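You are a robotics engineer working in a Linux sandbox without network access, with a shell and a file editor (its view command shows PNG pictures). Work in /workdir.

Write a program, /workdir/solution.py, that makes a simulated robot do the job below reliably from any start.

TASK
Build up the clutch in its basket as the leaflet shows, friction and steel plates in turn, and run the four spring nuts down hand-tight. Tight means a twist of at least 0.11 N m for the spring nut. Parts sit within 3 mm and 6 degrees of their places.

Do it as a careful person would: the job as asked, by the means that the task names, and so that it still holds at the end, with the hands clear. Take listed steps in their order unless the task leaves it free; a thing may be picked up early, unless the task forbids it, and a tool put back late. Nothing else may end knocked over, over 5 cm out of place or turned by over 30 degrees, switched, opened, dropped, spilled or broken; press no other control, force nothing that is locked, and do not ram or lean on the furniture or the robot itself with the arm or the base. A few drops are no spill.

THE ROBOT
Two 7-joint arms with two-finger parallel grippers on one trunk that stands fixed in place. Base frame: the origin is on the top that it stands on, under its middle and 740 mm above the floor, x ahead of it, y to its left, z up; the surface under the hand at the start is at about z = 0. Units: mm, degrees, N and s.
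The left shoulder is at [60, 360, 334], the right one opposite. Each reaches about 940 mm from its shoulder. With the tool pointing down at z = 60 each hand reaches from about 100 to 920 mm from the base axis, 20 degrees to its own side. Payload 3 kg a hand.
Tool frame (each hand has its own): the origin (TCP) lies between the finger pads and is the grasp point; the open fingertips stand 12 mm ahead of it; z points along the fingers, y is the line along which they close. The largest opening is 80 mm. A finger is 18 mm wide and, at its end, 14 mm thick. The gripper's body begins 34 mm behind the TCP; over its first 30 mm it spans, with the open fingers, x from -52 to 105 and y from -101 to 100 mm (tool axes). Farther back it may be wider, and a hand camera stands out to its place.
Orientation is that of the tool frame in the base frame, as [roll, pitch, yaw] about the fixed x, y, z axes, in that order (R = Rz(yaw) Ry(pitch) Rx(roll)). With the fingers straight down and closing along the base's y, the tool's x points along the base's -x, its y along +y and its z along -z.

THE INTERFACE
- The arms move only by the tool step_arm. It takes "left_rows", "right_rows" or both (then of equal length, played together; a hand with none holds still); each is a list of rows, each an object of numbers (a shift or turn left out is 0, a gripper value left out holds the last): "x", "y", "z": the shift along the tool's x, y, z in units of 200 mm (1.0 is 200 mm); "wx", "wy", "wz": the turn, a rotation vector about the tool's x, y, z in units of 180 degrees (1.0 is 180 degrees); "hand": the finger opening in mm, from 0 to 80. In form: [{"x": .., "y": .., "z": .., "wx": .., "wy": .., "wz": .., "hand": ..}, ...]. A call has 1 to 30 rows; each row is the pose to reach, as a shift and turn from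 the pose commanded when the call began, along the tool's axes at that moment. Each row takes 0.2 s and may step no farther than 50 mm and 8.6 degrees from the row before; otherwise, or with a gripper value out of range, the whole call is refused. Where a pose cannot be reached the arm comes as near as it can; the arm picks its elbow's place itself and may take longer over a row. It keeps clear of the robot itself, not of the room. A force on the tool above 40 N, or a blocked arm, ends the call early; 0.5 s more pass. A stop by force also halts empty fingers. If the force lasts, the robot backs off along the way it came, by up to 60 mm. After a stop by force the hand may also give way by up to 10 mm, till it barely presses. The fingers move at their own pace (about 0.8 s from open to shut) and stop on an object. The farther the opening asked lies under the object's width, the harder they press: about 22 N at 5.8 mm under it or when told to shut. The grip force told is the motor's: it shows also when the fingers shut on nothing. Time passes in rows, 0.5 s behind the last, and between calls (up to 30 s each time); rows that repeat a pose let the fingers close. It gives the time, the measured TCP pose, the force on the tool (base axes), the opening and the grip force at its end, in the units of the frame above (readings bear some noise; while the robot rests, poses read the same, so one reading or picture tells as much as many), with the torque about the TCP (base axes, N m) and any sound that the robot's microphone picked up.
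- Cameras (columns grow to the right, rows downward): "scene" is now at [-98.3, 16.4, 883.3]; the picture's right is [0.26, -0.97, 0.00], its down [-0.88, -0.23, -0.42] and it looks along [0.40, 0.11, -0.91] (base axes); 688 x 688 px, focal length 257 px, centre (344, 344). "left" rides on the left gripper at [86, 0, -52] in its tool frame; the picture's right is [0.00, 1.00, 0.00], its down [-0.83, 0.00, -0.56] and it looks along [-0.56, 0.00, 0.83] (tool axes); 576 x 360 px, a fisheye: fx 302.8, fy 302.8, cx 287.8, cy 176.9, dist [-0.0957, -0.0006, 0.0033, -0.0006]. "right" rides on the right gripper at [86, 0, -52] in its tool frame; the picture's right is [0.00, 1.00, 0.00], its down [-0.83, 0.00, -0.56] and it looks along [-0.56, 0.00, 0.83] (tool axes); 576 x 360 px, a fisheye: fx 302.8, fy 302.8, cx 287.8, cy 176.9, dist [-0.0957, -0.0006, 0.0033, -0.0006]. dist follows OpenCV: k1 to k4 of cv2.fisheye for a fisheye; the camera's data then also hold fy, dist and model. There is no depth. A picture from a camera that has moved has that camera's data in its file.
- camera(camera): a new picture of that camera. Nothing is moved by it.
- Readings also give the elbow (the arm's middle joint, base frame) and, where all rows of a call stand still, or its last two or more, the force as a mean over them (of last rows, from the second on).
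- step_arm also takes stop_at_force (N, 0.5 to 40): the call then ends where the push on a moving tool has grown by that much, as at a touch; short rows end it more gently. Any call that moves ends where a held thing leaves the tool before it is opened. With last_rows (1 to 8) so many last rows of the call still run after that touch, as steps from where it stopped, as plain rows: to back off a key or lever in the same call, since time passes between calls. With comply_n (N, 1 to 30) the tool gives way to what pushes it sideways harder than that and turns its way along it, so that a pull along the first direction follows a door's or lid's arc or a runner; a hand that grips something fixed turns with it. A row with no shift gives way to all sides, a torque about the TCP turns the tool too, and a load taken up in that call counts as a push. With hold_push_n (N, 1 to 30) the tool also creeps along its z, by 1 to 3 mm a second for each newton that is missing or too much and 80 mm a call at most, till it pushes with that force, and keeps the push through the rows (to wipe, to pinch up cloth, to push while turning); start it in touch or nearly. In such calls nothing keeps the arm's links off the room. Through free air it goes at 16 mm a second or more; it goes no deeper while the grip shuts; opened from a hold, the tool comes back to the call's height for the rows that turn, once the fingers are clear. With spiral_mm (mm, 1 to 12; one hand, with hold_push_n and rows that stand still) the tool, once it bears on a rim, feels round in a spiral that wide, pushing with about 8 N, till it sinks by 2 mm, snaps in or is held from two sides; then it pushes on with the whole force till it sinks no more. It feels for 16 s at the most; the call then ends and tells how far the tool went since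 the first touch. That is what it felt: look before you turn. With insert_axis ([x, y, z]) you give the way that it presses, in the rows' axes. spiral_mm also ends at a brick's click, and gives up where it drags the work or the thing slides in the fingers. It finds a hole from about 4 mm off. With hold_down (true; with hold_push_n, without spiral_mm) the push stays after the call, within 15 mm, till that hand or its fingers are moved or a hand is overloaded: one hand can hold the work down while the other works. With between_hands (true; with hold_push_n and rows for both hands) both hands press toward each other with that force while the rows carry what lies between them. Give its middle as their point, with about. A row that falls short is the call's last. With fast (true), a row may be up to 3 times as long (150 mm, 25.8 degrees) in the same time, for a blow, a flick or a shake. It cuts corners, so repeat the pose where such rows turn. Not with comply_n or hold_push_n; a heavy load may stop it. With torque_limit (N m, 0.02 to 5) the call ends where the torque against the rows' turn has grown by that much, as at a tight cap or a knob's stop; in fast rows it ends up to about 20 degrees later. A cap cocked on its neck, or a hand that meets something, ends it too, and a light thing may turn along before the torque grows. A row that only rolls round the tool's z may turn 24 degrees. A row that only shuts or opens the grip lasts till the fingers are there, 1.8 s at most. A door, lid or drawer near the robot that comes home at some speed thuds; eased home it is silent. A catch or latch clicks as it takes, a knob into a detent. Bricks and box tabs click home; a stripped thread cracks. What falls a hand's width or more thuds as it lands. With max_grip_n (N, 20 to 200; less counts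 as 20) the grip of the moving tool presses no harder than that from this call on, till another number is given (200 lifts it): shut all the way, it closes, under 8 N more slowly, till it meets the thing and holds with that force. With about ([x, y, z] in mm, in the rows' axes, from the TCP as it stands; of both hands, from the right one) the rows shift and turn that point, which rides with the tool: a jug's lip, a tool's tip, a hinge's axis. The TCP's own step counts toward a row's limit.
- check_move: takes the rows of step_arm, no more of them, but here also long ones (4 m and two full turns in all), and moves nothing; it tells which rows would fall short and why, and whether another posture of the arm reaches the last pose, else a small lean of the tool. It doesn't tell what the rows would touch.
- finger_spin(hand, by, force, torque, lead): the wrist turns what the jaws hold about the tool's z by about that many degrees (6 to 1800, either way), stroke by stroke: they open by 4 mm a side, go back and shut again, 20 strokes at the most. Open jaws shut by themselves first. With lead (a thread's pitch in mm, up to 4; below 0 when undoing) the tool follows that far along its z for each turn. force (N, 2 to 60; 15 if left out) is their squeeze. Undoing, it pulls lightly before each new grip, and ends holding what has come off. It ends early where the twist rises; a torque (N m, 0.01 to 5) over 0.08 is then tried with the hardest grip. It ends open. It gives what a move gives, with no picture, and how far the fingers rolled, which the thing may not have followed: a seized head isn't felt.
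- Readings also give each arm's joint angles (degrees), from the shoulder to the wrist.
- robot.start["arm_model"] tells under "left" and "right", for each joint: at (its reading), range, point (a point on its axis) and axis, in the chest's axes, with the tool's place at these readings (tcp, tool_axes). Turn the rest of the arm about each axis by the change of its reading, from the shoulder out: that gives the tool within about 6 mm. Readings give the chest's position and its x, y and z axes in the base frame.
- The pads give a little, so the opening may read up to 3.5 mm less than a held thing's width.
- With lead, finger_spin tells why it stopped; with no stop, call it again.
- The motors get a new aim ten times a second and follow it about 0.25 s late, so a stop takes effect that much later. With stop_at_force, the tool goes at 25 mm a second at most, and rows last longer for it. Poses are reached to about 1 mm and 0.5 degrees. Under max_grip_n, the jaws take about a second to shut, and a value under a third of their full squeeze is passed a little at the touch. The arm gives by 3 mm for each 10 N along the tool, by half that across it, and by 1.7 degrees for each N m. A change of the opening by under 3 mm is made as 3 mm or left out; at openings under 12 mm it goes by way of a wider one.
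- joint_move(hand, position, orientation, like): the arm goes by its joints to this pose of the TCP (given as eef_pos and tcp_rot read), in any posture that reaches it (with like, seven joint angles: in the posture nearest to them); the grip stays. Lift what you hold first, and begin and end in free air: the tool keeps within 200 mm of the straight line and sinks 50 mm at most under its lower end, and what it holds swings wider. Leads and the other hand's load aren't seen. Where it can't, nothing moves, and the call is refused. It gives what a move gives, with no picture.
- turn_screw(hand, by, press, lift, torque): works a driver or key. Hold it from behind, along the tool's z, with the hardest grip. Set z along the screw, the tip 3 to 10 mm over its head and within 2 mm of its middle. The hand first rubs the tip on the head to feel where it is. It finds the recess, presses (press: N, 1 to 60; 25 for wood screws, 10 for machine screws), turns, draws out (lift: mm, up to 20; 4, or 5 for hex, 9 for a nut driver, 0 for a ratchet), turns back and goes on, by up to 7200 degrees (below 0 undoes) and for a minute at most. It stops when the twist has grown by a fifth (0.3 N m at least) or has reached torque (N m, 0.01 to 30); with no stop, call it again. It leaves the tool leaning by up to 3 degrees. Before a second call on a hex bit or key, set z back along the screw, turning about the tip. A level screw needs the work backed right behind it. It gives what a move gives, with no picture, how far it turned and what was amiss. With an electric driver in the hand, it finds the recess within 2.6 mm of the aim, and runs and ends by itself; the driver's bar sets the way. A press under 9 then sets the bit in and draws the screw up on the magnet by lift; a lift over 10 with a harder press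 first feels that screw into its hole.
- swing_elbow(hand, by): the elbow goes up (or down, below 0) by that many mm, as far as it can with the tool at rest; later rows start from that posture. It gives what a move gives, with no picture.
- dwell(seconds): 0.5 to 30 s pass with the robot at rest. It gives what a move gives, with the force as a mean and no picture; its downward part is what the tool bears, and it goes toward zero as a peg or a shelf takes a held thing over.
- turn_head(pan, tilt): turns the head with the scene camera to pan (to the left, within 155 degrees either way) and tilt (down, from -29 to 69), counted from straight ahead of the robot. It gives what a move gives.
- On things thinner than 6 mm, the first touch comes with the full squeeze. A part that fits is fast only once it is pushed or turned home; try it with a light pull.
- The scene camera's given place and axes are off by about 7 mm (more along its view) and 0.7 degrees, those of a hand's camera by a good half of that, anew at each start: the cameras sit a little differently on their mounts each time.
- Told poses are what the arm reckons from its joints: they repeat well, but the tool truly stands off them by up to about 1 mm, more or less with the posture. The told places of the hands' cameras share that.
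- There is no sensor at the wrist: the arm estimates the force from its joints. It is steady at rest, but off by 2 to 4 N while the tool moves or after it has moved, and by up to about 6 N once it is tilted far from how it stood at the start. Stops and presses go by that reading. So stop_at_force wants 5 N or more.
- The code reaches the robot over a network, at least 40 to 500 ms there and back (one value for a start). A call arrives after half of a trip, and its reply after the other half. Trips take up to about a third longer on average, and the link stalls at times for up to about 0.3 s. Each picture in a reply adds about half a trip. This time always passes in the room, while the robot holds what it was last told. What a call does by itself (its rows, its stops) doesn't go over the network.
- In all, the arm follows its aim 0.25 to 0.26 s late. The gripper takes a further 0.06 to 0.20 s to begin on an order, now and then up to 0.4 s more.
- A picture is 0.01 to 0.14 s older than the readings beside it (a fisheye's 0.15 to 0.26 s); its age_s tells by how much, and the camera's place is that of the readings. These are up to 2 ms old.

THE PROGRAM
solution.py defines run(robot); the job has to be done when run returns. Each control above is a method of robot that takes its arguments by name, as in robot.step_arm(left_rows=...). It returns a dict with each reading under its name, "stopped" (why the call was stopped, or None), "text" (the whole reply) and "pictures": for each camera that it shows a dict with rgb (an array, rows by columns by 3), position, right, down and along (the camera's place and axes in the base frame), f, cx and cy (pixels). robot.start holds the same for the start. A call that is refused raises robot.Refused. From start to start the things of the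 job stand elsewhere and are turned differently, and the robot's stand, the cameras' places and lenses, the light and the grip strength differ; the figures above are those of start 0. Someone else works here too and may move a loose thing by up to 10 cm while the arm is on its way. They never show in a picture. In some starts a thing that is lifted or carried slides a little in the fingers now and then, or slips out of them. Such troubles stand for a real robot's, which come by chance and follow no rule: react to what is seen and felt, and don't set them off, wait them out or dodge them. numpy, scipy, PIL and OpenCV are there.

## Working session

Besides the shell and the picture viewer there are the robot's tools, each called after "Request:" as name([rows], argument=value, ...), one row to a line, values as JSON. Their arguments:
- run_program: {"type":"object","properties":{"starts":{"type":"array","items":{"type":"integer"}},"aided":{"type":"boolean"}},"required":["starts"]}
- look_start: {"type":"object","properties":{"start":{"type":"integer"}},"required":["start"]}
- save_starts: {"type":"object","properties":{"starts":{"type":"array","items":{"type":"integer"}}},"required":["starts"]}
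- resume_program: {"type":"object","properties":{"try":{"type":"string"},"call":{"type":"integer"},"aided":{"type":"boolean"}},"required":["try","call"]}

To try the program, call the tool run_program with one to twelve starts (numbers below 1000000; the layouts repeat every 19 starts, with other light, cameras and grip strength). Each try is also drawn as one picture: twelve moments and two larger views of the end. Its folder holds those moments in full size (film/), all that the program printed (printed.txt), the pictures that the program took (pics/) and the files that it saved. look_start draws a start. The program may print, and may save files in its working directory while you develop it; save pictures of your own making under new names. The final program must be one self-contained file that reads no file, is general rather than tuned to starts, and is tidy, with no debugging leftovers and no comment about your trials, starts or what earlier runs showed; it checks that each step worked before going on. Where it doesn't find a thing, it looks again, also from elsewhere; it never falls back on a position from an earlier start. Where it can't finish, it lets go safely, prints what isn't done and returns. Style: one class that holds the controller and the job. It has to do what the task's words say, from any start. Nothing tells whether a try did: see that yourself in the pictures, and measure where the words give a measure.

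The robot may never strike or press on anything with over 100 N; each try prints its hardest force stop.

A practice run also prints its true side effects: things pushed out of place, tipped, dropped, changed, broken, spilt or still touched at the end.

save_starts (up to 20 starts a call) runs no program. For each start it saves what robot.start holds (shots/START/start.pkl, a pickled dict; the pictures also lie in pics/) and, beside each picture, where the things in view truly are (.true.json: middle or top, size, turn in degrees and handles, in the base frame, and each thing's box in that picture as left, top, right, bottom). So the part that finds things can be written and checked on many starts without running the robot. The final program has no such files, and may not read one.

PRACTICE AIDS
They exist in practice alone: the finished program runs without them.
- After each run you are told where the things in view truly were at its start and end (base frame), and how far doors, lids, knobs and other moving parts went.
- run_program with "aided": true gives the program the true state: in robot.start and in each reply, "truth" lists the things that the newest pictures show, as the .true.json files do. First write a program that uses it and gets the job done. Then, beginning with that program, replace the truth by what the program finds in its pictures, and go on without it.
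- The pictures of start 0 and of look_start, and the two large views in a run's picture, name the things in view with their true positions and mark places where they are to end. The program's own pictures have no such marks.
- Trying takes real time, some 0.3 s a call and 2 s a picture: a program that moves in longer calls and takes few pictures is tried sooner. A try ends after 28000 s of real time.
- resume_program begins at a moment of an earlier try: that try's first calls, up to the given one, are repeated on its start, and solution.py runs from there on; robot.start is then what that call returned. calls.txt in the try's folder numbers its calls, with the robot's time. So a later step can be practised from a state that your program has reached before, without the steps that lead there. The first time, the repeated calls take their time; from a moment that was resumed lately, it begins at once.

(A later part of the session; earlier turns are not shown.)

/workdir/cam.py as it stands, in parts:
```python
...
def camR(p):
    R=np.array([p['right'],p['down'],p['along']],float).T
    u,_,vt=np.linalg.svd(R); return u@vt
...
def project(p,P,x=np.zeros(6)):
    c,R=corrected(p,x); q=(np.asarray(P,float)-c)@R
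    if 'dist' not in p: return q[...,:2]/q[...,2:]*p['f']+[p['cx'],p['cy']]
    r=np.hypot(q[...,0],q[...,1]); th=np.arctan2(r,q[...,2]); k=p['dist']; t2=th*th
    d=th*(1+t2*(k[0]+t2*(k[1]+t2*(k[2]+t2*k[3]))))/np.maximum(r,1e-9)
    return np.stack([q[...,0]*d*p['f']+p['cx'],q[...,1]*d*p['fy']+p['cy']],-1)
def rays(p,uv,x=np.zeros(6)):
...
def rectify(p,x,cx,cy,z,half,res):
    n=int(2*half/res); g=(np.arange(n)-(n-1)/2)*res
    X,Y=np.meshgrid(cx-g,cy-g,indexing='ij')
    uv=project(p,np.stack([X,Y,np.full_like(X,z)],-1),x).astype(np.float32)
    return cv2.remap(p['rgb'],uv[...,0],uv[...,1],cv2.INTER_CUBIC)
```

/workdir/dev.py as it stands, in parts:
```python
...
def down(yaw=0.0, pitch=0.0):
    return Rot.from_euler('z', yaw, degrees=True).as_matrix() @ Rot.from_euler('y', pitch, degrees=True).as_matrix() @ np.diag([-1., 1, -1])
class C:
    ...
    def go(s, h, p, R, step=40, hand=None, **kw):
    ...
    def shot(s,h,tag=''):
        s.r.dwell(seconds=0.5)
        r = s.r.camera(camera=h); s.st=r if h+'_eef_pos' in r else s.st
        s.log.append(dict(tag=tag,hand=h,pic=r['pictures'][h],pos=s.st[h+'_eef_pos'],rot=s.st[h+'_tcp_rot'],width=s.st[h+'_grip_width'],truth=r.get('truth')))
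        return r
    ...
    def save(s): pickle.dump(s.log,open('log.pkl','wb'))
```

View /workdir/v/a.png

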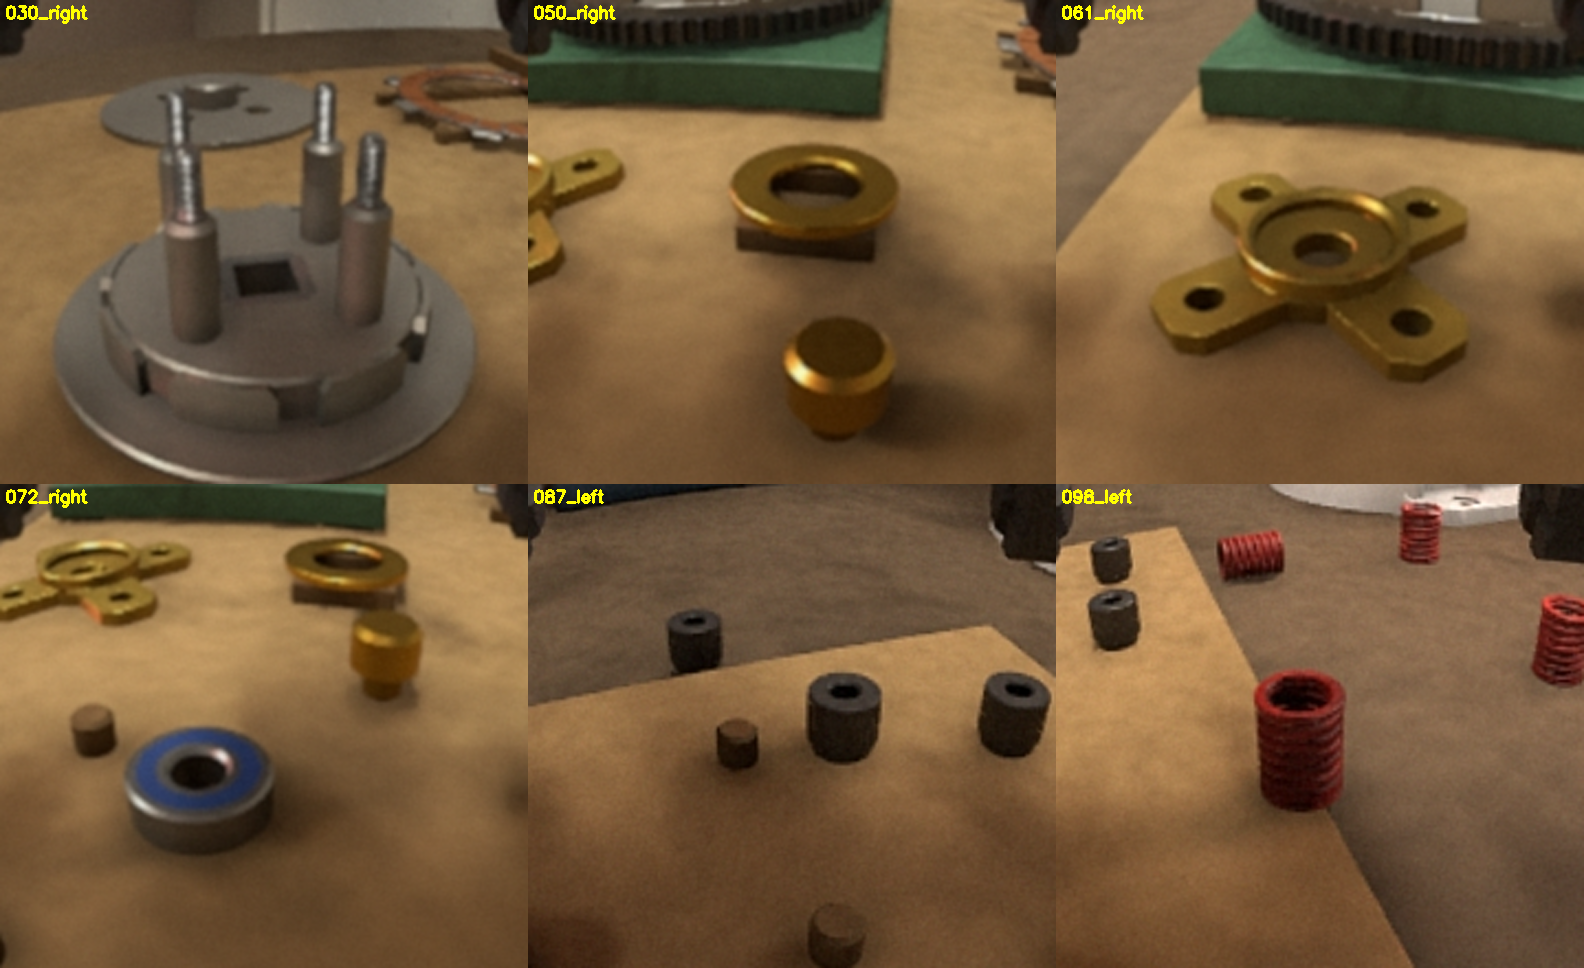

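View /workdir/v/b.png

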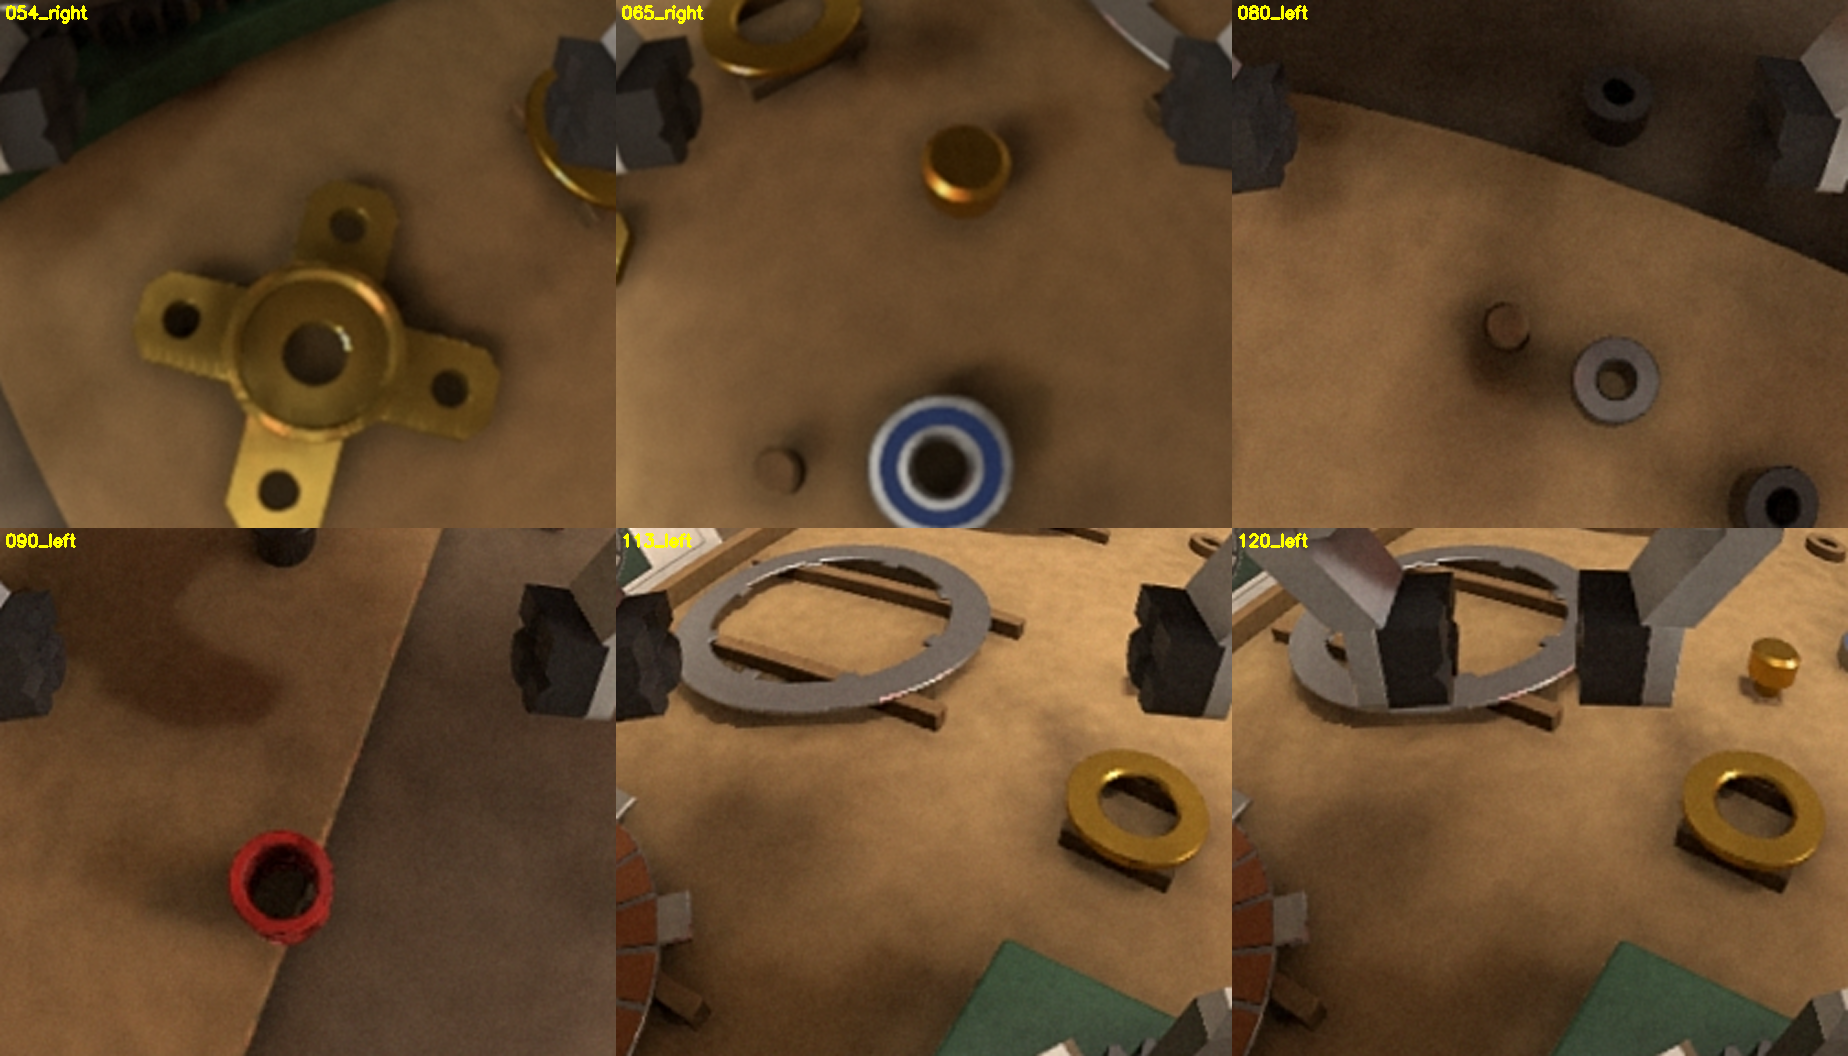

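```bash
cd /workdir; python3 -c "
from cam import *
np.set_printoptions(precision=2,suppress=True,linewidth=170)
for s in range(0,19,2):
    st=pickle.load(open(f'shots/{s}/start.pkl','rb'))
    for h in ('left','right'):
        p=st['pictures'][h]; R=Rot.from_euler('xyz',st[h+'_tcp_rot'],degrees=True).as_matrix()
        print(s,h,R.T@(p['position']-st[h+'_eef_pos']),Rot.from_matrix(R.T@camR(p)).as_euler('zyx',degrees=True),p['f'],p['cx'],p['cy'],p['dist'],p['rgb'].shape, st['pictures']['scene']['f'])
L=pickle.load(open('runs/005_start0/log.pkl','rb'))
for h in ('left','right'):
  A=[]
  for l in L:
    if l['hand']==h:
        p=l['pic']; R=Rot.from_euler('xyz',l['rot'],degrees=True).as_matrix(); A.append(np.r_[R.T@(p['position']-l['pos']),Rot.from_matrix(R.T@camR(p)).as_euler('zyx',degrees=True)])
  print(h,np.mean(A,0),np.std(A,0))
print([l['width'] for l in L[-4:]])
"
```

```text
0 left [ 86.2  -0.1 -51.8] [ 89.97 -34.27  -0.01] 302.8 287.8 176.9 [-0.1 -0.   0.  -0. ] (360, 576, 3) 256.7
0 right [ 85.4  -0.3 -51.7] [ 89.92 -34.26  -0.03] 302.8 287.8 176.9 [-0.1 -0.   0.  -0. ] (360, 576, 3) 256.7
2 left [ 86.1   0.3 -51.5] [ 89.89 -34.21  -0.1 ] 302.8 287.8 176.9 [-0.1 -0.   0.  -0. ] (360, 576, 3) 349.9
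2 right [ 85.8   0.5 -51.7] [ 89.89 -34.25  -0.12] 302.8 287.8 176.9 [-0.1 -0.   0.  -0. ] (360, 576, 3) 349.9
4 left [ 86.4   0.5 -51.8] [ 89.85 -34.1   -0.05] 302.8 287.8 176.9 [-0.1 -0.   0.  -0. ] (360, 576, 3) 323.4
4 right [ 86.81   0.04 -51.55] [ 89.94 -34.08   0.  ] 302.8 287.8 176.9 [-0.1 -0.   0.  -0. ] (360, 576, 3) 323.4
6 left [ 87.3    0.39 -51.5 ] [ 90.04 -34.08   0.04] 302.8 287.8 176.9 [-0.1 -0.   0.  -0. ] (360, 576, 3) 300.6
6 right [ 87.2   0.1 -51.4] [ 90.   -34.14  -0.02] 302.8 287.8 176.9 [-0.1 -0.   0.  -0. ] (360, 576, 3) 300.6
8 left [ 87.     0.35 -51.8 ] [ 90.   -34.15  -0.03] 302.8 287.8 176.9 [-0.1 -0.   0.  -0. ] (360, 576, 3) 291.8
8 right [ 87.2    0.45 -51.7 ] [ 90.03 -34.15  -0.01] 302.8 287.8 176.9 [-0.1 -0.   0.  -0. ] (360, 576, 3) 291.8
10 left [ 86.2  -0.7 -51.4] [ 90.03 -34.24  -0.03] 302.8 287.8 176.9 [-0.1 -0.   0.  -0. ] (360, 576, 3) 297.8
10 right [ 86.   -0.7 -51.7] [ 89.99 -34.2    0.01] 302.8 287.8 176.9 [-0.1 -0.   0.  -0. ] (360, 576, 3) 297.8
12 left [ 86.1    0.15 -51.5 ] [ 89.98 -34.2   -0.09] 302.8 287.8 176.9 [-0.1 -0.   0.  -0. ] (360, 576, 3) 272.6
12 right [ 85.59   0.   -51.75] [ 89.89 -34.22  -0.1 ] 302.8 287.8 176.9 [-0.1 -0.   0.  -0. ] (360, 576, 3) 272.6
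14 left [ 86.2  -0.4 -51.3] [ 89.85 -34.28  -0.11] 302.8 287.8 176.9 [-0.1 -0.   0.  -0. ] (360, 576, 3) 347.5
14 right [ 85.8   -0.45 -51.5 ] [ 89.9  -34.29  -0.07] 302.8 287.8 176.9 [-0.1 -0.   0.  -0. ] (360, 576, 3) 347.5
16 left [ 85.89  -0.1  -51.55] [ 89.88 -34.28  -0.05] 302.8 287.8 176.9 [-0.1 -0.   0.  -0. ] (360, 576, 3) 353.1
16 right [ 85.4  -0.  -51.6] [ 89.94 -34.26  -0.02] 302.8 287.8 176.9 [-0.1 -0.   0.  -0. ] (360, 576, 3) 353.1
18 left [ 86.2   -0.25 -51.6 ] [ 90.02 -34.29   0.07] 302.8 287.8 176.9 [-0.1 -0.   0.  -0. ] (360, 576, 3) 292.7
18 right [ 85.5  -0.5 -51.4] [ 90.01 -34.31   0.06] 302.8 287.8 176.9 [-0.1 -0.   0.  -0. ] (360, 576, 3) 292.7
left [ 86.22   0.48 -51.69  89.92 -34.21  -0.05] [0.36 0.17 0.16 0.14 0.08 0.09]
right [ 86.12  -0.6  -51.59  90.   -34.22   0.02] [0.43 0.36 0.27 0.16 0.1  0.16]
[80.1, 50.1, 20.1, 0.0]
```

```bash
cd /workdir; python3 -c "
from cam import *
np.set_printoptions(precision=2,suppress=True,linewidth=170)
L=pickle.load(open('runs/005_start0/log.pkl','rb'))
for l in L[::1]:
    p=l['pic']; R=Rot.from_euler('xyz',l['rot'],degrees=True).as_matrix()
    Rn=Rot.from_euler('zyx',[90,-34.22,0],degrees=True).as_matrix()
    print(l['hand'][0],l['tag'][:5],l['pos'],p['position']-l['pos']-R@[86.1,0,-51.6],Rot.from_matrix(camR(p)@(R@Rn).T).as_rotvec(degrees=True))
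" | awk 'NR%2==1 || NR>28'; python3 -c "
import pickle
L=pickle.load(open('/workdir/runs/003_start0/log.pkl','rb')); print(len(L))"
```

```text
r baske [297.9, 163.5, 111.6] [ 0.72 -0.7   0.09] [ 0.16 -0.03 -0.13]
r baske [279.0, 132.5, 119.5] [ 0.48 -0.44 -0.1 ] [ 0.06 -0.1   0.14]
r baske [256.2, 75.8, 123.7] [1.44 0.04 0.1 ] [-0.21 -0.21  0.03]
r hub [280.8, 319.4, 116.0] [ 0.68 -0.11  0.1 ] [-0.06  0.08  0.04]
r hub [255.0, 307.8, 110.1] [ 0.23 -1.1  -0.61] [-0.01 -0.07  0.29]
r washe [358.3, 11.2, 55.6] [ 0.77 -0.16  0.45] [ 0.01 -0.18  0.07]
r washe [341.0, -26.0, 75.7] [ 0.14 -0.55 -0.38] [-0.03  0.03 -0.25]
r lifte [266.6, 6.3, 64.8] [ 0.78 -0.67 -0.56] [0.38 0.17 0.04]
r bear [348.5, -49.0, 50.8] [ 0.49 -0.01  0.25] [ 0.03 -0.14  0.18]
r bear [331.0, -87.6, 71.3] [ 0.56 -0.25  0.02] [-0.08  0.08 -0.17]
l nut [294.2, -255.2, 67.2] [ 0.54 -0.22  0.06] [ 0.09  0.12 -0.01]
l sprin [214.7, -125.5, 58.1] [ 0.75 -0.16  0.15] [ 0.02  0.06 -0.15]
l sprin [206.8, -82.0, 80.5] [ 0.41  0.35 -0.03] [-0.01  0.1   0.3 ]
l lying [195.0, -219.4, 55.0] [0.44 0.36 0.23] [ 0.   -0.01  0.02]
l finge [379.7, 49.4, 80.1] [0.68 0.49 0.2 ] [-0.09 -0.07  0.07]
l finge [379.9, 50.6, 79.6] [ 0.22  0.15 -0.1 ] [0.   0.03 0.07]
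l finge [380.2, 49.7, 80.5] [ 0.42 -0.09 -0.15] [ 0.01 -0.01  0.06]
l finge [380.0, 50.2, 80.1] [ 0.37  0.18 -0.05] [ 0.01 -0.04  0.06]
29
```

```bash
cd /workdir; cat > solution.py <<'EOF'
import sys; sys.path.insert(0,'/workdir')
from dev import *
def run(robot):
    c = C(robot); h='right'
    c.go(h,(300,130,110),down(0))
    cmd=np.zeros(3)
    def step(d,pre=None):
        nonlocal cmd
        rows=[dict(zip('xyz',map(float,np.array(v)/200))) for v in ([pre] if pre else [])+[d]]
        c.st=robot.step_arm(right_rows=rows); cmd=cmd+np.array(d)*[-1,1,-1]
        a=c.st['right_eef_pos']
        r=robot.camera(camera=h)
        c.log.append(dict(cmd=cmd,pic=r['pictures'][h],a=a,pos=r['right_eef_pos'],rot=r['right_tcp_rot'],q=r['right_joint angles']))
    step((0,0,0))
    for i in range(6): step((0.25,0,0))
    for i in range(4): step((0,0.25,0))
    for pre in [(30,0,0),(-30,0,0),(0,30,0),(0,-30,0),(0,0,-30),(0,0,10)]: step((0,0,0),pre); step((0,0,0))
    c.save()
EOF
```

```text
(no output)
```

Request:
run_program(starts=[0])

```text
start 0: the program crashed; ended at 4 s after 3 calls; force stops 0; side effects: none; picture: runs/006_start0/film.png
truly, at the start (base frame, mm): thrust washer middle [340.0, 5.0, 18.0], turned -90.0 degrees; clutch hub middle [282.0, 323.0, 39.0], turned 170.0 degrees; friction plate middle [460.0, 450.0, 18.0], turned -90.0 degrees; steel plate middle [460.0, -30.0, 17.0], turned -90.0 degrees; friction plate middle [460.0, 290.0, 18.0], turned -90.0 degrees; steel plate middle [460.0, -190.0, 17.0], turned -90.0 degrees; friction plate middle [460.0, 130.0, 18.0], turned -90.0 degrees; pressure plate middle [318.0, 498.0, 17.0], turned 87.0 degrees; lifter plate middle [260.0, -5.0, 14.0], turned -90.0 degrees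; clutch spring middle [203.0, -92.0, 21.0], turned -116.0 degrees; clutch spring middle [102.0, -231.0, 12.0], turned -36.0 degrees; clutch spring middle [178.0, -234.0, 9.0], turned 90.0 degrees; clutch spring middle [105.0, -126.0, 12.0], turned -68.0 degrees; release bearing middle [321.0, -99.0, 14.0], turned -180.0 degrees; push pin middle [352.0, -55.0, 18.0], turned -16.0 degrees; spring nut middle [309.0, -243.0, 17.0], turned -23.0 degrees
truly, at the end (base frame, mm): thrust washer middle [340.0, 5.0, 18.0], turned -90.0 degrees; clutch hub middle [282.0, 323.0, 39.0], turned 170.0 degrees; friction plate middle [460.0, 450.0, 18.0], turned -90.0 degrees; steel plate middle [460.0, -30.0, 17.0], turned -90.0 degrees; friction plate middle [460.0, 290.0, 18.0], turned -90.0 degrees; steel plate middle [460.0, -190.0, 17.0], turned -90.0 degrees; friction plate middle [460.0, 130.0, 18.0], turned -90.0 degrees; pressure plate middle [318.0, 498.0, 17.0], turned 87.0 degrees; lifter plate middle [260.0, -5.0, 14.0], turned -90.0 degrees; clutch spring middle [203.0, -92.0, 21.0], turned -116.0 degrees; clutch spring middle [102.0, -231.0, 12.0], turned -36.0 degrees; clutch spring middle [178.0, -234.0, 9.0], turned 90.0 degrees; clutch spring middle [105.0, -126.0, 12.0], turned -68.0 degrees; release bearing middle [321.0, -99.0, 14.0], turned -180.0 degrees; push pin middle [352.0, -55.0, 18.0], turned -16.0 degrees; spring nut middle [309.0, -243.0, 17.0], turned -23.0 degrees
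Traceback (most recent call last):
  File "solution.py", line 14, in run
    step((0,0,0))
    ~~~~^^^^^^^^^
  File "solution.py", line 13, in step
    c.log.append(dict(cmd=cmd,pic=r['pictures'][h],a=a,pos=r['right_eef_pos'],rot=r['right_tcp_rot'],q=r['right_joint angles']))
                                                           ~^^^^^^^^^^^^^^^^^
KeyError: 'right_eef_pos'
```

```bash
cd /workdir; cat > t2.py <<'EOF'
from cam import *
np.set_printoptions(precision=2,suppress=True,linewidth=170,sign=' ',floatmode='fixed')
L=pickle.load(open(sorted(glob.glob('runs/*/log.pkl'))[-1],'rb'))
p0=L[0]['pic']
def R(p):
    q=dict(p0); q['rgb']=p['rgb']; return cv2.cvtColor(rectify(q,np.zeros(6),265,130,45,40,0.25),cv2.COLOR_RGB2GRAY).astype(np.float32)
g0=R(p0)
for l in L:
    W=np.eye(2,3,dtype=np.float32); _,W=cv2.findTransformECC(g0,R(l['pic']),W,cv2.MOTION_TRANSLATION,(3,100,1e-6),None,3)
    q=dict(l['pic']); c,d=rays(q,project(p0,[265,130,45.])); hit=c+d*(45-c[2])/d[2]
    print('cmd',l['cmd'][:2],'img',W[::-1,2]*0.25,'camhit',hit[:2]-[265,130],'cam',q['position']-p0['position'],'tcp',np.subtract(l['pos'],L[0]['pos']),np.subtract(l['a'],l['pos']))
EOF
python3 t2.py
```

```text
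Traceback (most recent call last):
  File "/workdir/t2.py", line 11, in <module>
    print('cmd',l['cmd'][:2],'img',W[::-1,2]*0.25,'camhit',hit[:2]-[265,130],'cam',q['position']-p0['position'],'tcp',np.subtract(l['pos'],L[0]['pos']),np.subtract(l['a'],l['pos']))
                ~^^^^^^^
KeyError: 'cmd'
```

```bash
cd /workdir; sed -i "s/        r=robot.camera(camera=h)/        p=robot.camera(camera=h); r=robot.dwell(seconds=0.5); r['pictures']=p['pictures']/" solution.py; sed -i "s/        s.r.dwell(seconds=0.5)/        s.st=s.r.dwell(seconds=0.5)/" dev.py
```

```text
(no output)
```

Request:
run_program(starts=[0])

```text
start 0: the program ran to its end; ended at 63 s after 70 calls; force stops 0; side effects: none; picture: runs/007_start0/film.png
truly, at the start (base frame, mm): thrust washer middle [340.0, 5.0, 18.0], turned -90.0 degrees; clutch hub middle [282.0, 323.0, 39.0], turned 170.0 degrees; friction plate middle [460.0, 450.0, 18.0], turned -90.0 degrees; steel plate middle [460.0, -30.0, 17.0], turned -90.0 degrees; friction plate middle [460.0, 290.0, 18.0], turned -90.0 degrees; steel plate middle [460.0, -190.0, 17.0], turned -90.0 degrees; friction plate middle [460.0, 130.0, 18.0], turned -90.0 degrees; pressure plate middle [318.0, 498.0, 17.0], turned 87.0 degrees; lifter plate middle [260.0, -5.0, 14.0], turned -90.0 degrees; clutch spring middle [203.0, -92.0, 21.0], turned -116.0 degrees; clutch spring middle [102.0, -231.0, 12.0], turned -36.0 degrees; clutch spring middle [178.0, -234.0, 9.0], turned 90.0 degrees; clutch spring middle [105.0, -126.0, 12.0], turned -68.0 degrees; release bearing middle [321.0, -99.0, 14.0], turned -180.0 degrees; push pin middle [352.0, -55.0, 18.0], turned -16.0 degrees; spring nut middle [309.0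, -243.0, 17.0], turned -23.0 degrees
truly, at the end (base frame, mm): thrust washer middle [340.0, 5.0, 18.0], turned -90.0 degrees; clutch hub middle [282.0, 323.0, 39.0], turned 170.0 degrees; friction plate middle [460.0, 450.0, 18.0], turned -90.0 degrees; steel plate middle [460.0, -30.0, 17.0], turned -90.0 degrees; friction plate middle [460.0, 290.0, 18.0], turned -90.0 degrees; steel plate middle [460.0, -190.0, 17.0], turned -90.0 degrees; friction plate middle [460.0, 130.0, 18.0], turned -90.0 degrees; pressure plate middle [318.0, 498.0, 17.0], turned 87.0 degrees; lifter plate middle [260.0, -5.0, 14.0], turned -90.0 degrees; clutch spring middle [203.0, -92.0, 21.0], turned -116.0 degrees; clutch spring middle [102.0, -231.0, 12.0], turned -36.0 degrees; clutch spring middle [178.0, -234.0, 9.0], turned 90.0 degrees; clutch spring middle [105.0, -126.0, 12.0], turned -68.0 degrees; release bearing middle [321.0, -99.0, 14.0], turned -180.0 degrees; push pin middle [352.0, -55.0, 18.0], turned -16.0 degrees; spring nut middle [309.0, -243.0, 17.0], turned -23.0 degrees
```

```bash
cd /workdir; python3 t2.py
```

```text
cmd [ 0.00  0.00] img [-0.00 -0.00] camhit [ 0.00 -0.00] cam [ 0.00  0.00  0.00] tcp [ 0.00  0.00  0.00] [ 0.00  0.10  0.00]
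cmd [-0.25  0.00] img [ 0.02 -0.01] camhit [ 0.00  0.01] cam [ 0.00  0.00  0.00] tcp [ 0.00  0.00  0.00] [ 0.00  0.00  0.00]
cmd [-0.50  0.00] img [-1.19 -0.20] camhit [-1.05 -0.48] cam [-1.10 -0.50  0.10] tcp [-1.10  0.00  0.00] [ 0.00  0.00  0.00]
cmd [-0.75  0.00] img [-1.17 -0.22] camhit [-1.06 -0.49] cam [-1.10 -0.50  0.10] tcp [-1.10  0.00  0.00] [ 0.00  0.00  0.00]
cmd [-1.00  0.00] img [-1.17 -0.23] camhit [-1.06 -0.49] cam [-1.10 -0.50  0.10] tcp [-1.10  0.00  0.00] [ 0.00  0.00  0.00]
cmd [-1.25  0.00] img [-1.16 -0.23] camhit [-1.06 -0.49] cam [-1.10 -0.50  0.10] tcp [-1.10  0.00  0.00] [ 0.00  0.00  0.00]
cmd [-1.50  0.00] img [-1.17 -0.22] camhit [-1.06 -0.48] cam [-1.10 -0.50  0.10] tcp [-1.10  0.00  0.00] [ 0.00  0.00  0.00]
cmd [-1.50  0.25] img [-1.18 -0.23] camhit [-1.06 -0.49] cam [-1.10 -0.50  0.10] tcp [-1.10  0.00  0.00] [ 0.00  0.00  0.00]
cmd [-1.50  0.50] img [-1.24  0.62] camhit [-1.31  0.72] cam [-1.30  0.70 -0.10] tcp [-1.50  0.80  0.00] [ 0.30 -0.40  0.10]
cmd [-1.50  0.75] img [-1.50  0.98] camhit [-1.31  0.75] cam [-1.30  0.70 -0.10] tcp [-1.50  0.80  0.00] [ 0.00  0.00  0.00]
cmd [-1.50  1.00] img [-1.49  0.96] camhit [-1.21  0.75] cam [-1.20  0.70 -0.10] tcp [-1.50  0.80  0.00] [ 0.00  0.00  0.00]
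cmd [-1.50  1.00] img [-2.86  1.35] camhit [-2.01  0.99] cam [-2.00  1.00  0.10] tcp [-2.00  1.00  0.10] [-0.40  0.10 -0.10]
cmd [-1.50  1.00] img [-2.35  1.32] camhit [-1.94  0.99] cam [-2.00  1.00  0.10] tcp [-2.00  1.00  0.10] [ 0.00  0.00  0.00]
cmd [-1.50  1.00] img [-0.88  1.08] camhit [-1.14  0.82] cam [-1.30  0.80  0.10] tcp [-1.20  0.70  0.50] [ 0.30  0.00  0.10]
cmd [-1.50  1.00] img [-1.32  1.06] camhit [-1.21  0.80] cam [-1.30  0.80  0.10] tcp [-1.20  0.70  0.50] [ 0.00  0.00  0.00]
cmd [-1.50  1.00] img [-1.74  1.35] camhit [-1.72  0.88] cam [-1.70  0.80 -0.20] tcp [-1.40  1.00  0.30] [-0.10  0.20  0.10]
cmd [-1.50  1.00] img [-1.83  0.98] camhit [-1.74  0.70] cam [-1.70  0.70 -0.20] tcp [-1.40  1.00  0.30] [ 0.00  0.00  0.00]
cmd [-1.50  1.00] img [-1.53 -0.01] camhit [-1.84  0.24] cam [-1.70  0.30 -0.40] tcp [-1.30  0.40  0.00] [ 0.40 -0.30  0.10]
cmd [-1.50  1.00] img [-2.04  0.47] camhit [-1.63  0.02] cam [-1.60  0.00 -0.10] tcp [-1.30  0.40  0.00] [ 0.00  0.00  0.00]
cmd [-1.50  1.00] img [-2.08  0.76] camhit [-1.70  0.23] cam [-1.80  0.20  0.20] tcp [-2.00  0.40  0.30] [ 0.30  0.20  0.20]
cmd [-1.50  1.00] img [-2.14  0.71] camhit [-1.65  0.21] cam [-1.70  0.20  0.10] tcp [-2.00  0.40  0.30] [ 0.00  0.10  0.00]
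cmd [-1.50  1.00] img [-1.71  0.96] camhit [-1.42  0.40] cam [-1.50  0.40  0.20] tcp [-1.70  0.70  0.40] [ 0.00 -0.10  0.10]
cmd [-1.50  1.00] img [-1.76  0.95] camhit [-1.40  0.41] cam [-1.50  0.40  0.20] tcp [-1.70  0.70  0.40] [ 0.00  0.00  0.00]
```

```bash
cd /workdir; cat > vis.py <<'EOF'
from types import SimpleNamespace as Record

import cv2
import numpy as np
from scipy.ndimage import gaussian_filter1d
from scipy.spatial.transform import Rotation


# ---------------------------------------------------------------- poses (4 x 4 matrices; mm, degrees)

def pose(x=0.0, y=0.0, z=0.0, rx=0.0, ry=0.0, rz=0.0):
    """A shift and a rotation vector as one matrix."""
    T = np.eye(4)
    T[:3, :3] = cv2.Rodrigues(np.radians([float(rx), ry, rz]))[0]
    T[:3, 3] = x, y, z
    return T


def numbers(T):
    """The six numbers that pose() makes T of."""
    return np.r_[T[:3, 3], Rotation.from_matrix(T[:3, :3]).as_rotvec(degrees=True)]


def inverse(T):
    return np.linalg.inv(T)


def carry(T, points):
    return np.asarray(points, float) @ T[:3, :3].T + T[:3, 3]


def heading(T):
    return np.degrees(np.arctan2(T[1, 0], T[0, 0]))


def wrap(angle, period=360.0):
    return (angle + period / 2) % period - period / 2


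# ---------------------------------------------------------------- shapes of the parts

def shape(radius, *layers):
    """Stacks layers (z0, z1, outline test[, edges seen: t top, b bottom, s sides]) to a solid with its edges."""
    cell = 0.1 if radius < 45 else 0.15
    half = int(radius / cell) + 4
    x, y = np.meshgrid(*[np.arange(-half, half + 1, dtype=np.float32) * cell] * 2)
    r, angle = np.hypot(x, y), np.arctan2(y, x)
    eighth, quarter = wrap(angle, np.pi / 4), wrap(angle - np.pi / 4, np.pi / 2)
    g = Record(x=x, y=y, r=r, angle=np.degrees(angle), square=np.maximum(abs(x), abs(y)),
               along8=r * np.cos(eighth), across8=abs(r * np.sin(eighth)),
               along4=r * np.cos(quarter), across4=abs(r * np.sin(quarter)))
    g.post = np.hypot(g.along4 - 26, g.across4)
    part = Record(radius=radius, cell=cell, half=half, slabs=[], walls=[], top=max(layer[1] for layer in layers))
    points, tangents = [], []
    for z0, z1, test, *seen in layers:
        seen = seen[0] if seen else 'tbs'
        solid = test(g)
        if z1 > z0:
            part.slabs.append((z0, z1, cv2.erode(solid.astype(np.uint8), np.ones((3, 3))) > 0))
        for chain in cv2.findContours(solid.astype(np.uint8), cv2.RETR_LIST, cv2.CHAIN_APPROX_NONE)[0]:
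            line = gaussian_filter1d((chain[:, 0] - half) * cell, 2, axis=0, mode='wrap')
            ahead, behind = np.roll(line, -5, 0) - line, line - np.roll(line, 5, 0)
            way = (ahead + behind) / np.linalg.norm(ahead + behind, axis=1, keepdims=True)
            bend = abs(wrap(np.arctan2(*ahead.T) - np.arctan2(*behind.T), 2 * np.pi))
            length = np.cumsum(np.linalg.norm(line - np.roll(line, 1, 0), axis=1))
            picks = np.searchsorted(length, np.arange(0, length[-1], 0.6 + radius / 50))
            picks = picks[bend[picks] < 0.4]
            for z in [z0] * ('b' in seen) + [z1] * ('t' in seen):
                points.append(np.c_[line[picks], np.full(len(picks), z)])
                tangents.append(np.c_[way[picks], np.zeros(len(picks))])
            if 's' in seen and z1 - z0 > 2.5:
                corner = (bend > 0.7) & (bend >= np.roll(bend, 1)) & (bend > np.roll(bend, -1))
                smooth = gaussian_filter1d(way, 6, axis=0, mode='wrap')
                part.walls.append((line, smooth, corner, bend < 0.4, np.arange(z0 + 1, z1 - 0.5, 0.6 + radius / 50)))
    part.points, part.tangents = np.vstack(points), np.vstack(tangents)
    return part


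def blocked(part, points, eye):
    """Which points the part hides from the eye (all in the part's own frame)."""
    ray = eye - points
    reach = np.linalg.norm(ray, axis=1)
    ray /= reach[:, None]
    nearest = -np.sum(points * ray, axis=1)
    span = part.radius + part.top
    first, last = np.maximum(nearest - span, 0.4), np.minimum(nearest + span, reach)
    rise = np.where(abs(ray[:, 2]) < 1e-4, 1e-4, ray[:, 2])
    hidden = np.zeros(len(points), bool)
    for z0, z1, solid in part.slabs:
        a, b = (z0 + 0.1 - points[:, 2]) / rise, (z1 - 0.1 - points[:, 2]) / rise
        a, b = np.maximum(np.minimum(a, b), first), np.minimum(np.maximum(a, b), last)
        ask = np.flatnonzero((b > a) & ~hidden)
        t = a[ask, None] + (b - a)[ask, None] * np.linspace(0, 1, 16)
        cells = np.rint((points[ask, None, :2] + t[..., None] * ray[ask, None, :2]) / part.cell).astype(int)
        cells = np.clip(cells + part.half, 0, 2 * part.half)
        hidden[ask] = solid[cells[..., 1], cells[..., 0]].any(axis=1)
    return hidden


def edges(part, eye):
    """Points and directions of the part's edges and outlines that the eye sees."""
    points, tangents = [part.points], [part.tangents]
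    for line, way, corner, even, heights in part.walls:
        facing = np.sign(way[:, 0] * (eye[1] - line[:, 1]) - way[:, 1] * (eye[0] - line[:, 0]))
        feet = line[corner | even & (facing != np.roll(facing, 1))]
        points.append(np.c_[np.repeat(feet, len(heights), 0), np.tile(heights, len(feet))])
        tangents.append(np.tile([0, 0, 1.0], (len(feet) * len(heights), 1)))
    points, tangents = np.vstack(points), np.vstack(tangents)
    seen = ~blocked(part, points, eye)
    return points[seen], tangents[seen]


# ---------------------------------------------------------------- pictures

def prepare(picture):
    """A picture with its camera's told pose and its colour slopes in units of the grain."""
    view = Record(**picture)
    u, _, vt = np.linalg.svd(np.array([view.right, view.down, view.along], float).T)
    view.told = np.eye(4)
    view.told[:3, :3], view.told[:3, 3] = u @ vt, view.position
    view.fisheye = 'dist' in picture
    view.smooth = cv2.GaussianBlur(view.rgb.astype(np.float32), (0, 0), 0.7)
    channels = view.smooth @ np.float32([[1, 1, 0.5], [1.5, -1, 0.5], [0.5, 0, -1]])
    dx, dy = (cv2.Scharr(channels, cv2.CV_32F, *order) for order in ((1, 0), (0, 1)))
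    height, width = view.rgb.shape[:2]
    view.valid = np.ones((height, width), np.uint8)
    if view.fisheye:
        column, row = np.meshgrid(np.arange(width) - view.cx, np.arange(height) - view.cy)
        view.valid[(np.hypot(column, row) > 0.91 * view.f) | (row > 0.6 * view.f - 0.15 * abs(column))] = 0
    view.valid[[0, 1, -2, -1]] = view.valid[:, [0, 1, -2, -1]] = 0
    grain = np.maximum(np.percentile(np.hypot(dx, dy)[view.valid > 0], 40, axis=0), 16)
    view.dx, view.dy = (np.float32(d / grain * view.valid[..., None]) for d in (dx, dy))
    return view


def project(view, points):
    """Pixels of points that are given in the camera's frame."""
    x, y, z = np.moveaxis(points, -1, 0)
    if not view.fisheye:
        return np.stack([x, y], -1) * (view.f / np.maximum(z, 1))[..., None] + [view.cx, view.cy]
    r = np.maximum(np.hypot(x, y), 1e-6)
    angle = np.arctan2(r, z)
    bent = np.where(angle < 1.4, angle * np.polyval([*view.dist[::-1], 1], angle * angle), 9) / r
    return np.stack([x * bent * view.f + view.cx, y * bent * view.fy + view.cy], -1)


def sample(image, pixels, blend=cv2.INTER_LINEAR):
    """The image's values at any array of pixels."""
    flat = np.float32(pixels).reshape(-1, 2)
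    padded = np.zeros((len(flat) // 256 + 1, 256, 2), np.float32)
    padded.reshape(-1, 2)[:len(flat)] = flat
    values = cv2.remap(image, padded, None, blend).reshape(-1, *image.shape[2:])
    return values[:len(flat)].reshape(*pixels.shape[:-1], *image.shape[2:])


def outline(view, part, placed, others=()):
    """The edges of a part that show in a view; all poses are in the camera's frame."""
    points, tangents = edges(part, inverse(placed)[:3, 3])
    seen = sample(view.valid, project(view, carry(placed, points)), cv2.INTER_NEAREST) > 0
    for other, other_placed in others:
        there = inverse(other_placed)
        seen[seen] = ~blocked(other, carry(there @ placed, points[seen]), there[:3, 3])
    return points[seen], tangents[seen]


def pixels_and_normals(view, points, tangents):
    pixels = project(view, points)
    way = project(view, points + 0.1 * tangents) - pixels
    return pixels, way[..., ::-1] * [1, -1] / np.maximum(np.linalg.norm(way, axis=-1, keepdims=True), 1e-9)


def slopes(view, pixels, normals):
    """Squared colour slopes across and along supposed edges."""
    dx, dy = sample(view.dx, pixels), sample(view.dy, pixels)
    nx, ny = np.float32(normals[..., :1]), np.float32(normals[..., 1:])
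    return np.sum((dx * nx + dy * ny) ** 2, -1), np.sum((dy * nx - dx * ny) ** 2, -1)


def agreement(view, points, tangents):
    """Near 1 for each point (camera's frame) that lies on a picture's edge of its own direction, else about 0."""
    across, along = slopes(view, *pixels_and_normals(view, points, tangents))
    return (across - along) / (across + along + 12)


def crossings(view, points, tangents, reach):
    """For each edge point its pixel and normal, and the places and strengths of the picture's edges on that normal."""
    pixels, normals = pixels_and_normals(view, points, tangents)
    steps = np.arange(-reach - 1, reach + 1.1, 0.5)
    across, along = slopes(view, pixels[:, None] + steps[:, None] * normals[:, None], normals[:, None])
    level = gaussian_filter1d(np.sqrt(across), 1.0, axis=1)
    before, here, after = level[:, :-2], level[:, 1:-1], level[:, 2:]
    peak = (here > before) & (here >= after)
    places = steps[1:-1] + 0.25 * (after - before) / np.where(peak, 2 * here - before - after, np.inf)
    strength = np.maximum(across - 2 * along, 0) / (across + along + 12)
    return pixels, normals, places, peak * strength[:, 1:-1] * (0.5 + 0.5 * here / (here.max(1, keepdims=True) + 1e-6))


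def fit(sights, spread, reach=3.0):
    """Finds the numbers x that lay edges best on pictures.

    sights: (view, part, x -> the part's pose in the camera's frame, other solids) for each sight;
    spread: how far each number may be expected from 0; reach: how many pixels the edges may be off at first.
    Gives x and the share of each sight's edges that lie on the picture's.
    """
    x = np.zeros(len(spread))
    for blurs in ((reach, reach / 1.5, reach / 2.2), (max(reach / 3, 1.0), 0.8), (0.6, 0.6)):
        found = []
        for view, part, placed, others in sights:
            T = placed(x)
            points, tangents = outline(view, part, T, others)
            pixels, normals, places, strength = crossings(view, carry(T, points), tangents @ T[:3, :3].T, 2.5 * blurs[0])
            slope = np.zeros((len(points), len(x)))
            for i, step in enumerate(np.eye(len(x)) * 0.05):
                moved = placed(x + step)
                if not np.array_equal(moved, T):
                    slope[:, i] = np.sum((project(view, carry(moved, points)) - pixels) * normals, 1) / 0.05
            found.append((slope, places + (slope @ x)[:, None], strength))
        for blur in np.repeat(blurs, 4):
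            matrix, vector, shares = np.diag(1 / np.square(spread)), np.zeros(len(x)), []
            for slope, places, strength in found:
                weight = strength * np.exp(-0.5 * ((places - (slope @ x)[:, None]) / blur) ** 2)
                shares.append(np.minimum(weight.sum(1), 1).sum() / max(len(weight), 8))
                weight /= (weight.sum(1, keepdims=True) + 0.25) * blur ** 2 * 2
                matrix += slope.T @ (slope * weight.sum(1, keepdims=True))
                vector += slope.T @ np.sum(weight * places, 1)
            x = np.linalg.solve(matrix, vector)
    return x, np.array(shares)
EOF
cat > dv.py <<'EOF'
from vis import *
import json,glob,pickle
np.set_printoptions(precision=2,suppress=True,linewidth=170)
def load(f):
    d=json.load(open(f[:-4]+'.json')); d['rgb']=cv2.imread(f)[:,:,::-1].copy(); v=prepare(d); v.name=f.split('/')[-1][:-4]; return v
def runpics(n,c='*'): return [load(f) for f in sorted(glob.glob(f'runs/{n:03d}_*/pics/*_{c}.png')) if '/000_' not in f]
def overlay(view,items,size=520,margin=8,others=()):
    U=[]
    for part,T in items:
        P,_=outline(view,part,T,others); U.append(project(view,carry(T,P)))
    A=np.vstack(U) if sum(map(len,U)) else np.array([[0,0],[576,360.]]); lo,hi=A.min(0)-margin,A.max(0)+margin; c=(lo+hi)/2; s=size/max(hi-lo)
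    M=np.array([[-s,0,size/2+s*c[0]],[0,-s,size/2+s*c[1]]])
    im=view.rgb[:,:,::-1].astype(np.float32); im=cv2.warpAffine(im,M,(size,size),flags=cv2.INTER_CUBIC)
    im=np.clip(im/np.percentile(im,99)*255,0,255); im=np.ascontiguousarray((255*(im/255)**0.75).astype(np.uint8))
    for k,u in enumerate(U):
        for p in u@M[:,:2].T+M[:,2]: cv2.circle(im,tuple(np.rint(p*16).astype(int)),14,[(0,255,0),(255,255,0),(255,0,255)][k%3],-1,cv2.LINE_AA,4)
    cv2.putText(im,getattr(view,'name',''),(4,14),0,0.45,(0,255,255),1)
    return im
def sheet(ims,cols=3,out='v/a.png'):
    ims=list(ims)
    while len(ims)%cols: ims.append(ims[0]*0)
    cv2.imwrite(out,np.vstack([np.hstack(ims[i:i+cols]) for i in range(0,len(ims),cols)]))
def residuals(sights,x,blur=1.2,minn=25):
    """per horizontal edge (z, r): best dr,dz"""
    rows={}
    for view,part,placed,others in sights:
        T=placed(x); P,Tn=outline(view,part,T,others)
        pix,n,pl,st=crossings(view,carry(T,P),Tn@T[:3,:3].T,4)
        out=np.cross(Tn,[0,0,1.]); r=np.hypot(P[:,0],P[:,1])
        ctr=np.zeros_like(P)
        if getattr(part,'posts',0):
            c=np.c_[np.sign(P[:,:2])*18.385,0*r]; near=np.linalg.norm((P-c)[:,:2],axis=1)<7.2; ctr[near]=c[near]
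        Q=P-ctr; r=np.hypot(Q[:,0],Q[:,1]); rad=np.c_[Q[:,:2],0*r]/np.maximum(r,1e-6)[:,None]
        rad[abs(np.sum(rad*out,1))<0.97]=0
        for i in range(len(P)):
            vert=abs(Tn[i,2])>0.5
            if not rad[i].any() and not vert: continue
            d=np.r_[Q[i,:2]/max(r[i],1e-6),0]
            a=(project(view,carry(T,P[i]+0.05*d))-pix[i])@n[i]/0.05; b=(project(view,carry(T,P[i]+[0,0,.05]))-pix[i])@n[i]/0.05
            rows.setdefault((-1 if vert else round(P[i,2],1),round(r[i]*2)/2,bool(ctr[i].any())),[]).append((a,b,pl[i],st[i],r[i]))
    for k in sorted(rows):
        R=rows[k]
        if len(R)<minn: continue
        J=np.array([q[:2] for q in R]); pl=np.array([q[2] for q in R]); st=np.array([q[3] for q in R]); d=np.zeros(2)
        for bl in np.repeat([blur*1.5,blur,0.7],8):
            w=st*np.exp(-0.5*((pl-(J@d)[:,None])/bl)**2); sh=np.minimum(w.sum(1),1).mean(); w/=w.sum(1,keepdims=True)+0.25
            d=np.linalg.solve(J.T@(J*w.sum(1,keepdims=True))+np.eye(2)*.5,J.T@np.sum(w*pl,1))
        print('  z=%5.1f r=%5.1f %s n=%4d -> r %.2f z %.2f share %.2f'%(k[0],k[1],'post' if k[2] else '    ',len(R),np.mean([q[4] for q in R])+d[0],k[0]+d[1],sh))
EOF
cat > t3.py <<'EOF'
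from dv import *
import time
t=time.time()
B=shape(76,(-24,-12,lambda g:g.square<73),(-2,0,lambda g:g.r<63,'t'),
 (0,23,lambda g:(g.r>57)&(g.r<63)&(g.across8>7.5),'ts'),(23,26,lambda g:(g.r>60)&(g.r<63)&(g.across8>10),'t'),
 (0,3,lambda g:g.r<10,'t'),(3,17,lambda g:g.square<7,'ts'),(17,20,lambda g:g.square<5.5,'t'))
print(time.time()-t,len(B.points))
V=runpics(3,'left')[:8]; x0=np.load('x0.npy')
from scipy.optimize import least_squares
import cam
# hand-picked start: score over z
for z in range(30,50,2):
    s=[]
    for v in V:
        T=inverse(v.told@pose(*x0))@pose(282,130,z); P,Tn=outline(v,B,T); s.append(agreement(v,carry(T,P),Tn@T[:3,:3].T).mean())
    print(z,np.mean(s).round(2),end='; ')
sheet([overlay(v,[(B,inverse(v.told@pose(*x0))@pose(282,130,38))],760) for v in (V[0],V[4])],2)
EOF
python3 t3.py
```

```text
0.10365748405456543 1286
30 0.22; 32 0.24; 34 0.26; 36 0.29; 38 0.33; 40 0.37; 42 0.44; 44 0.49; 46 0.4; 48 0.32; 
```

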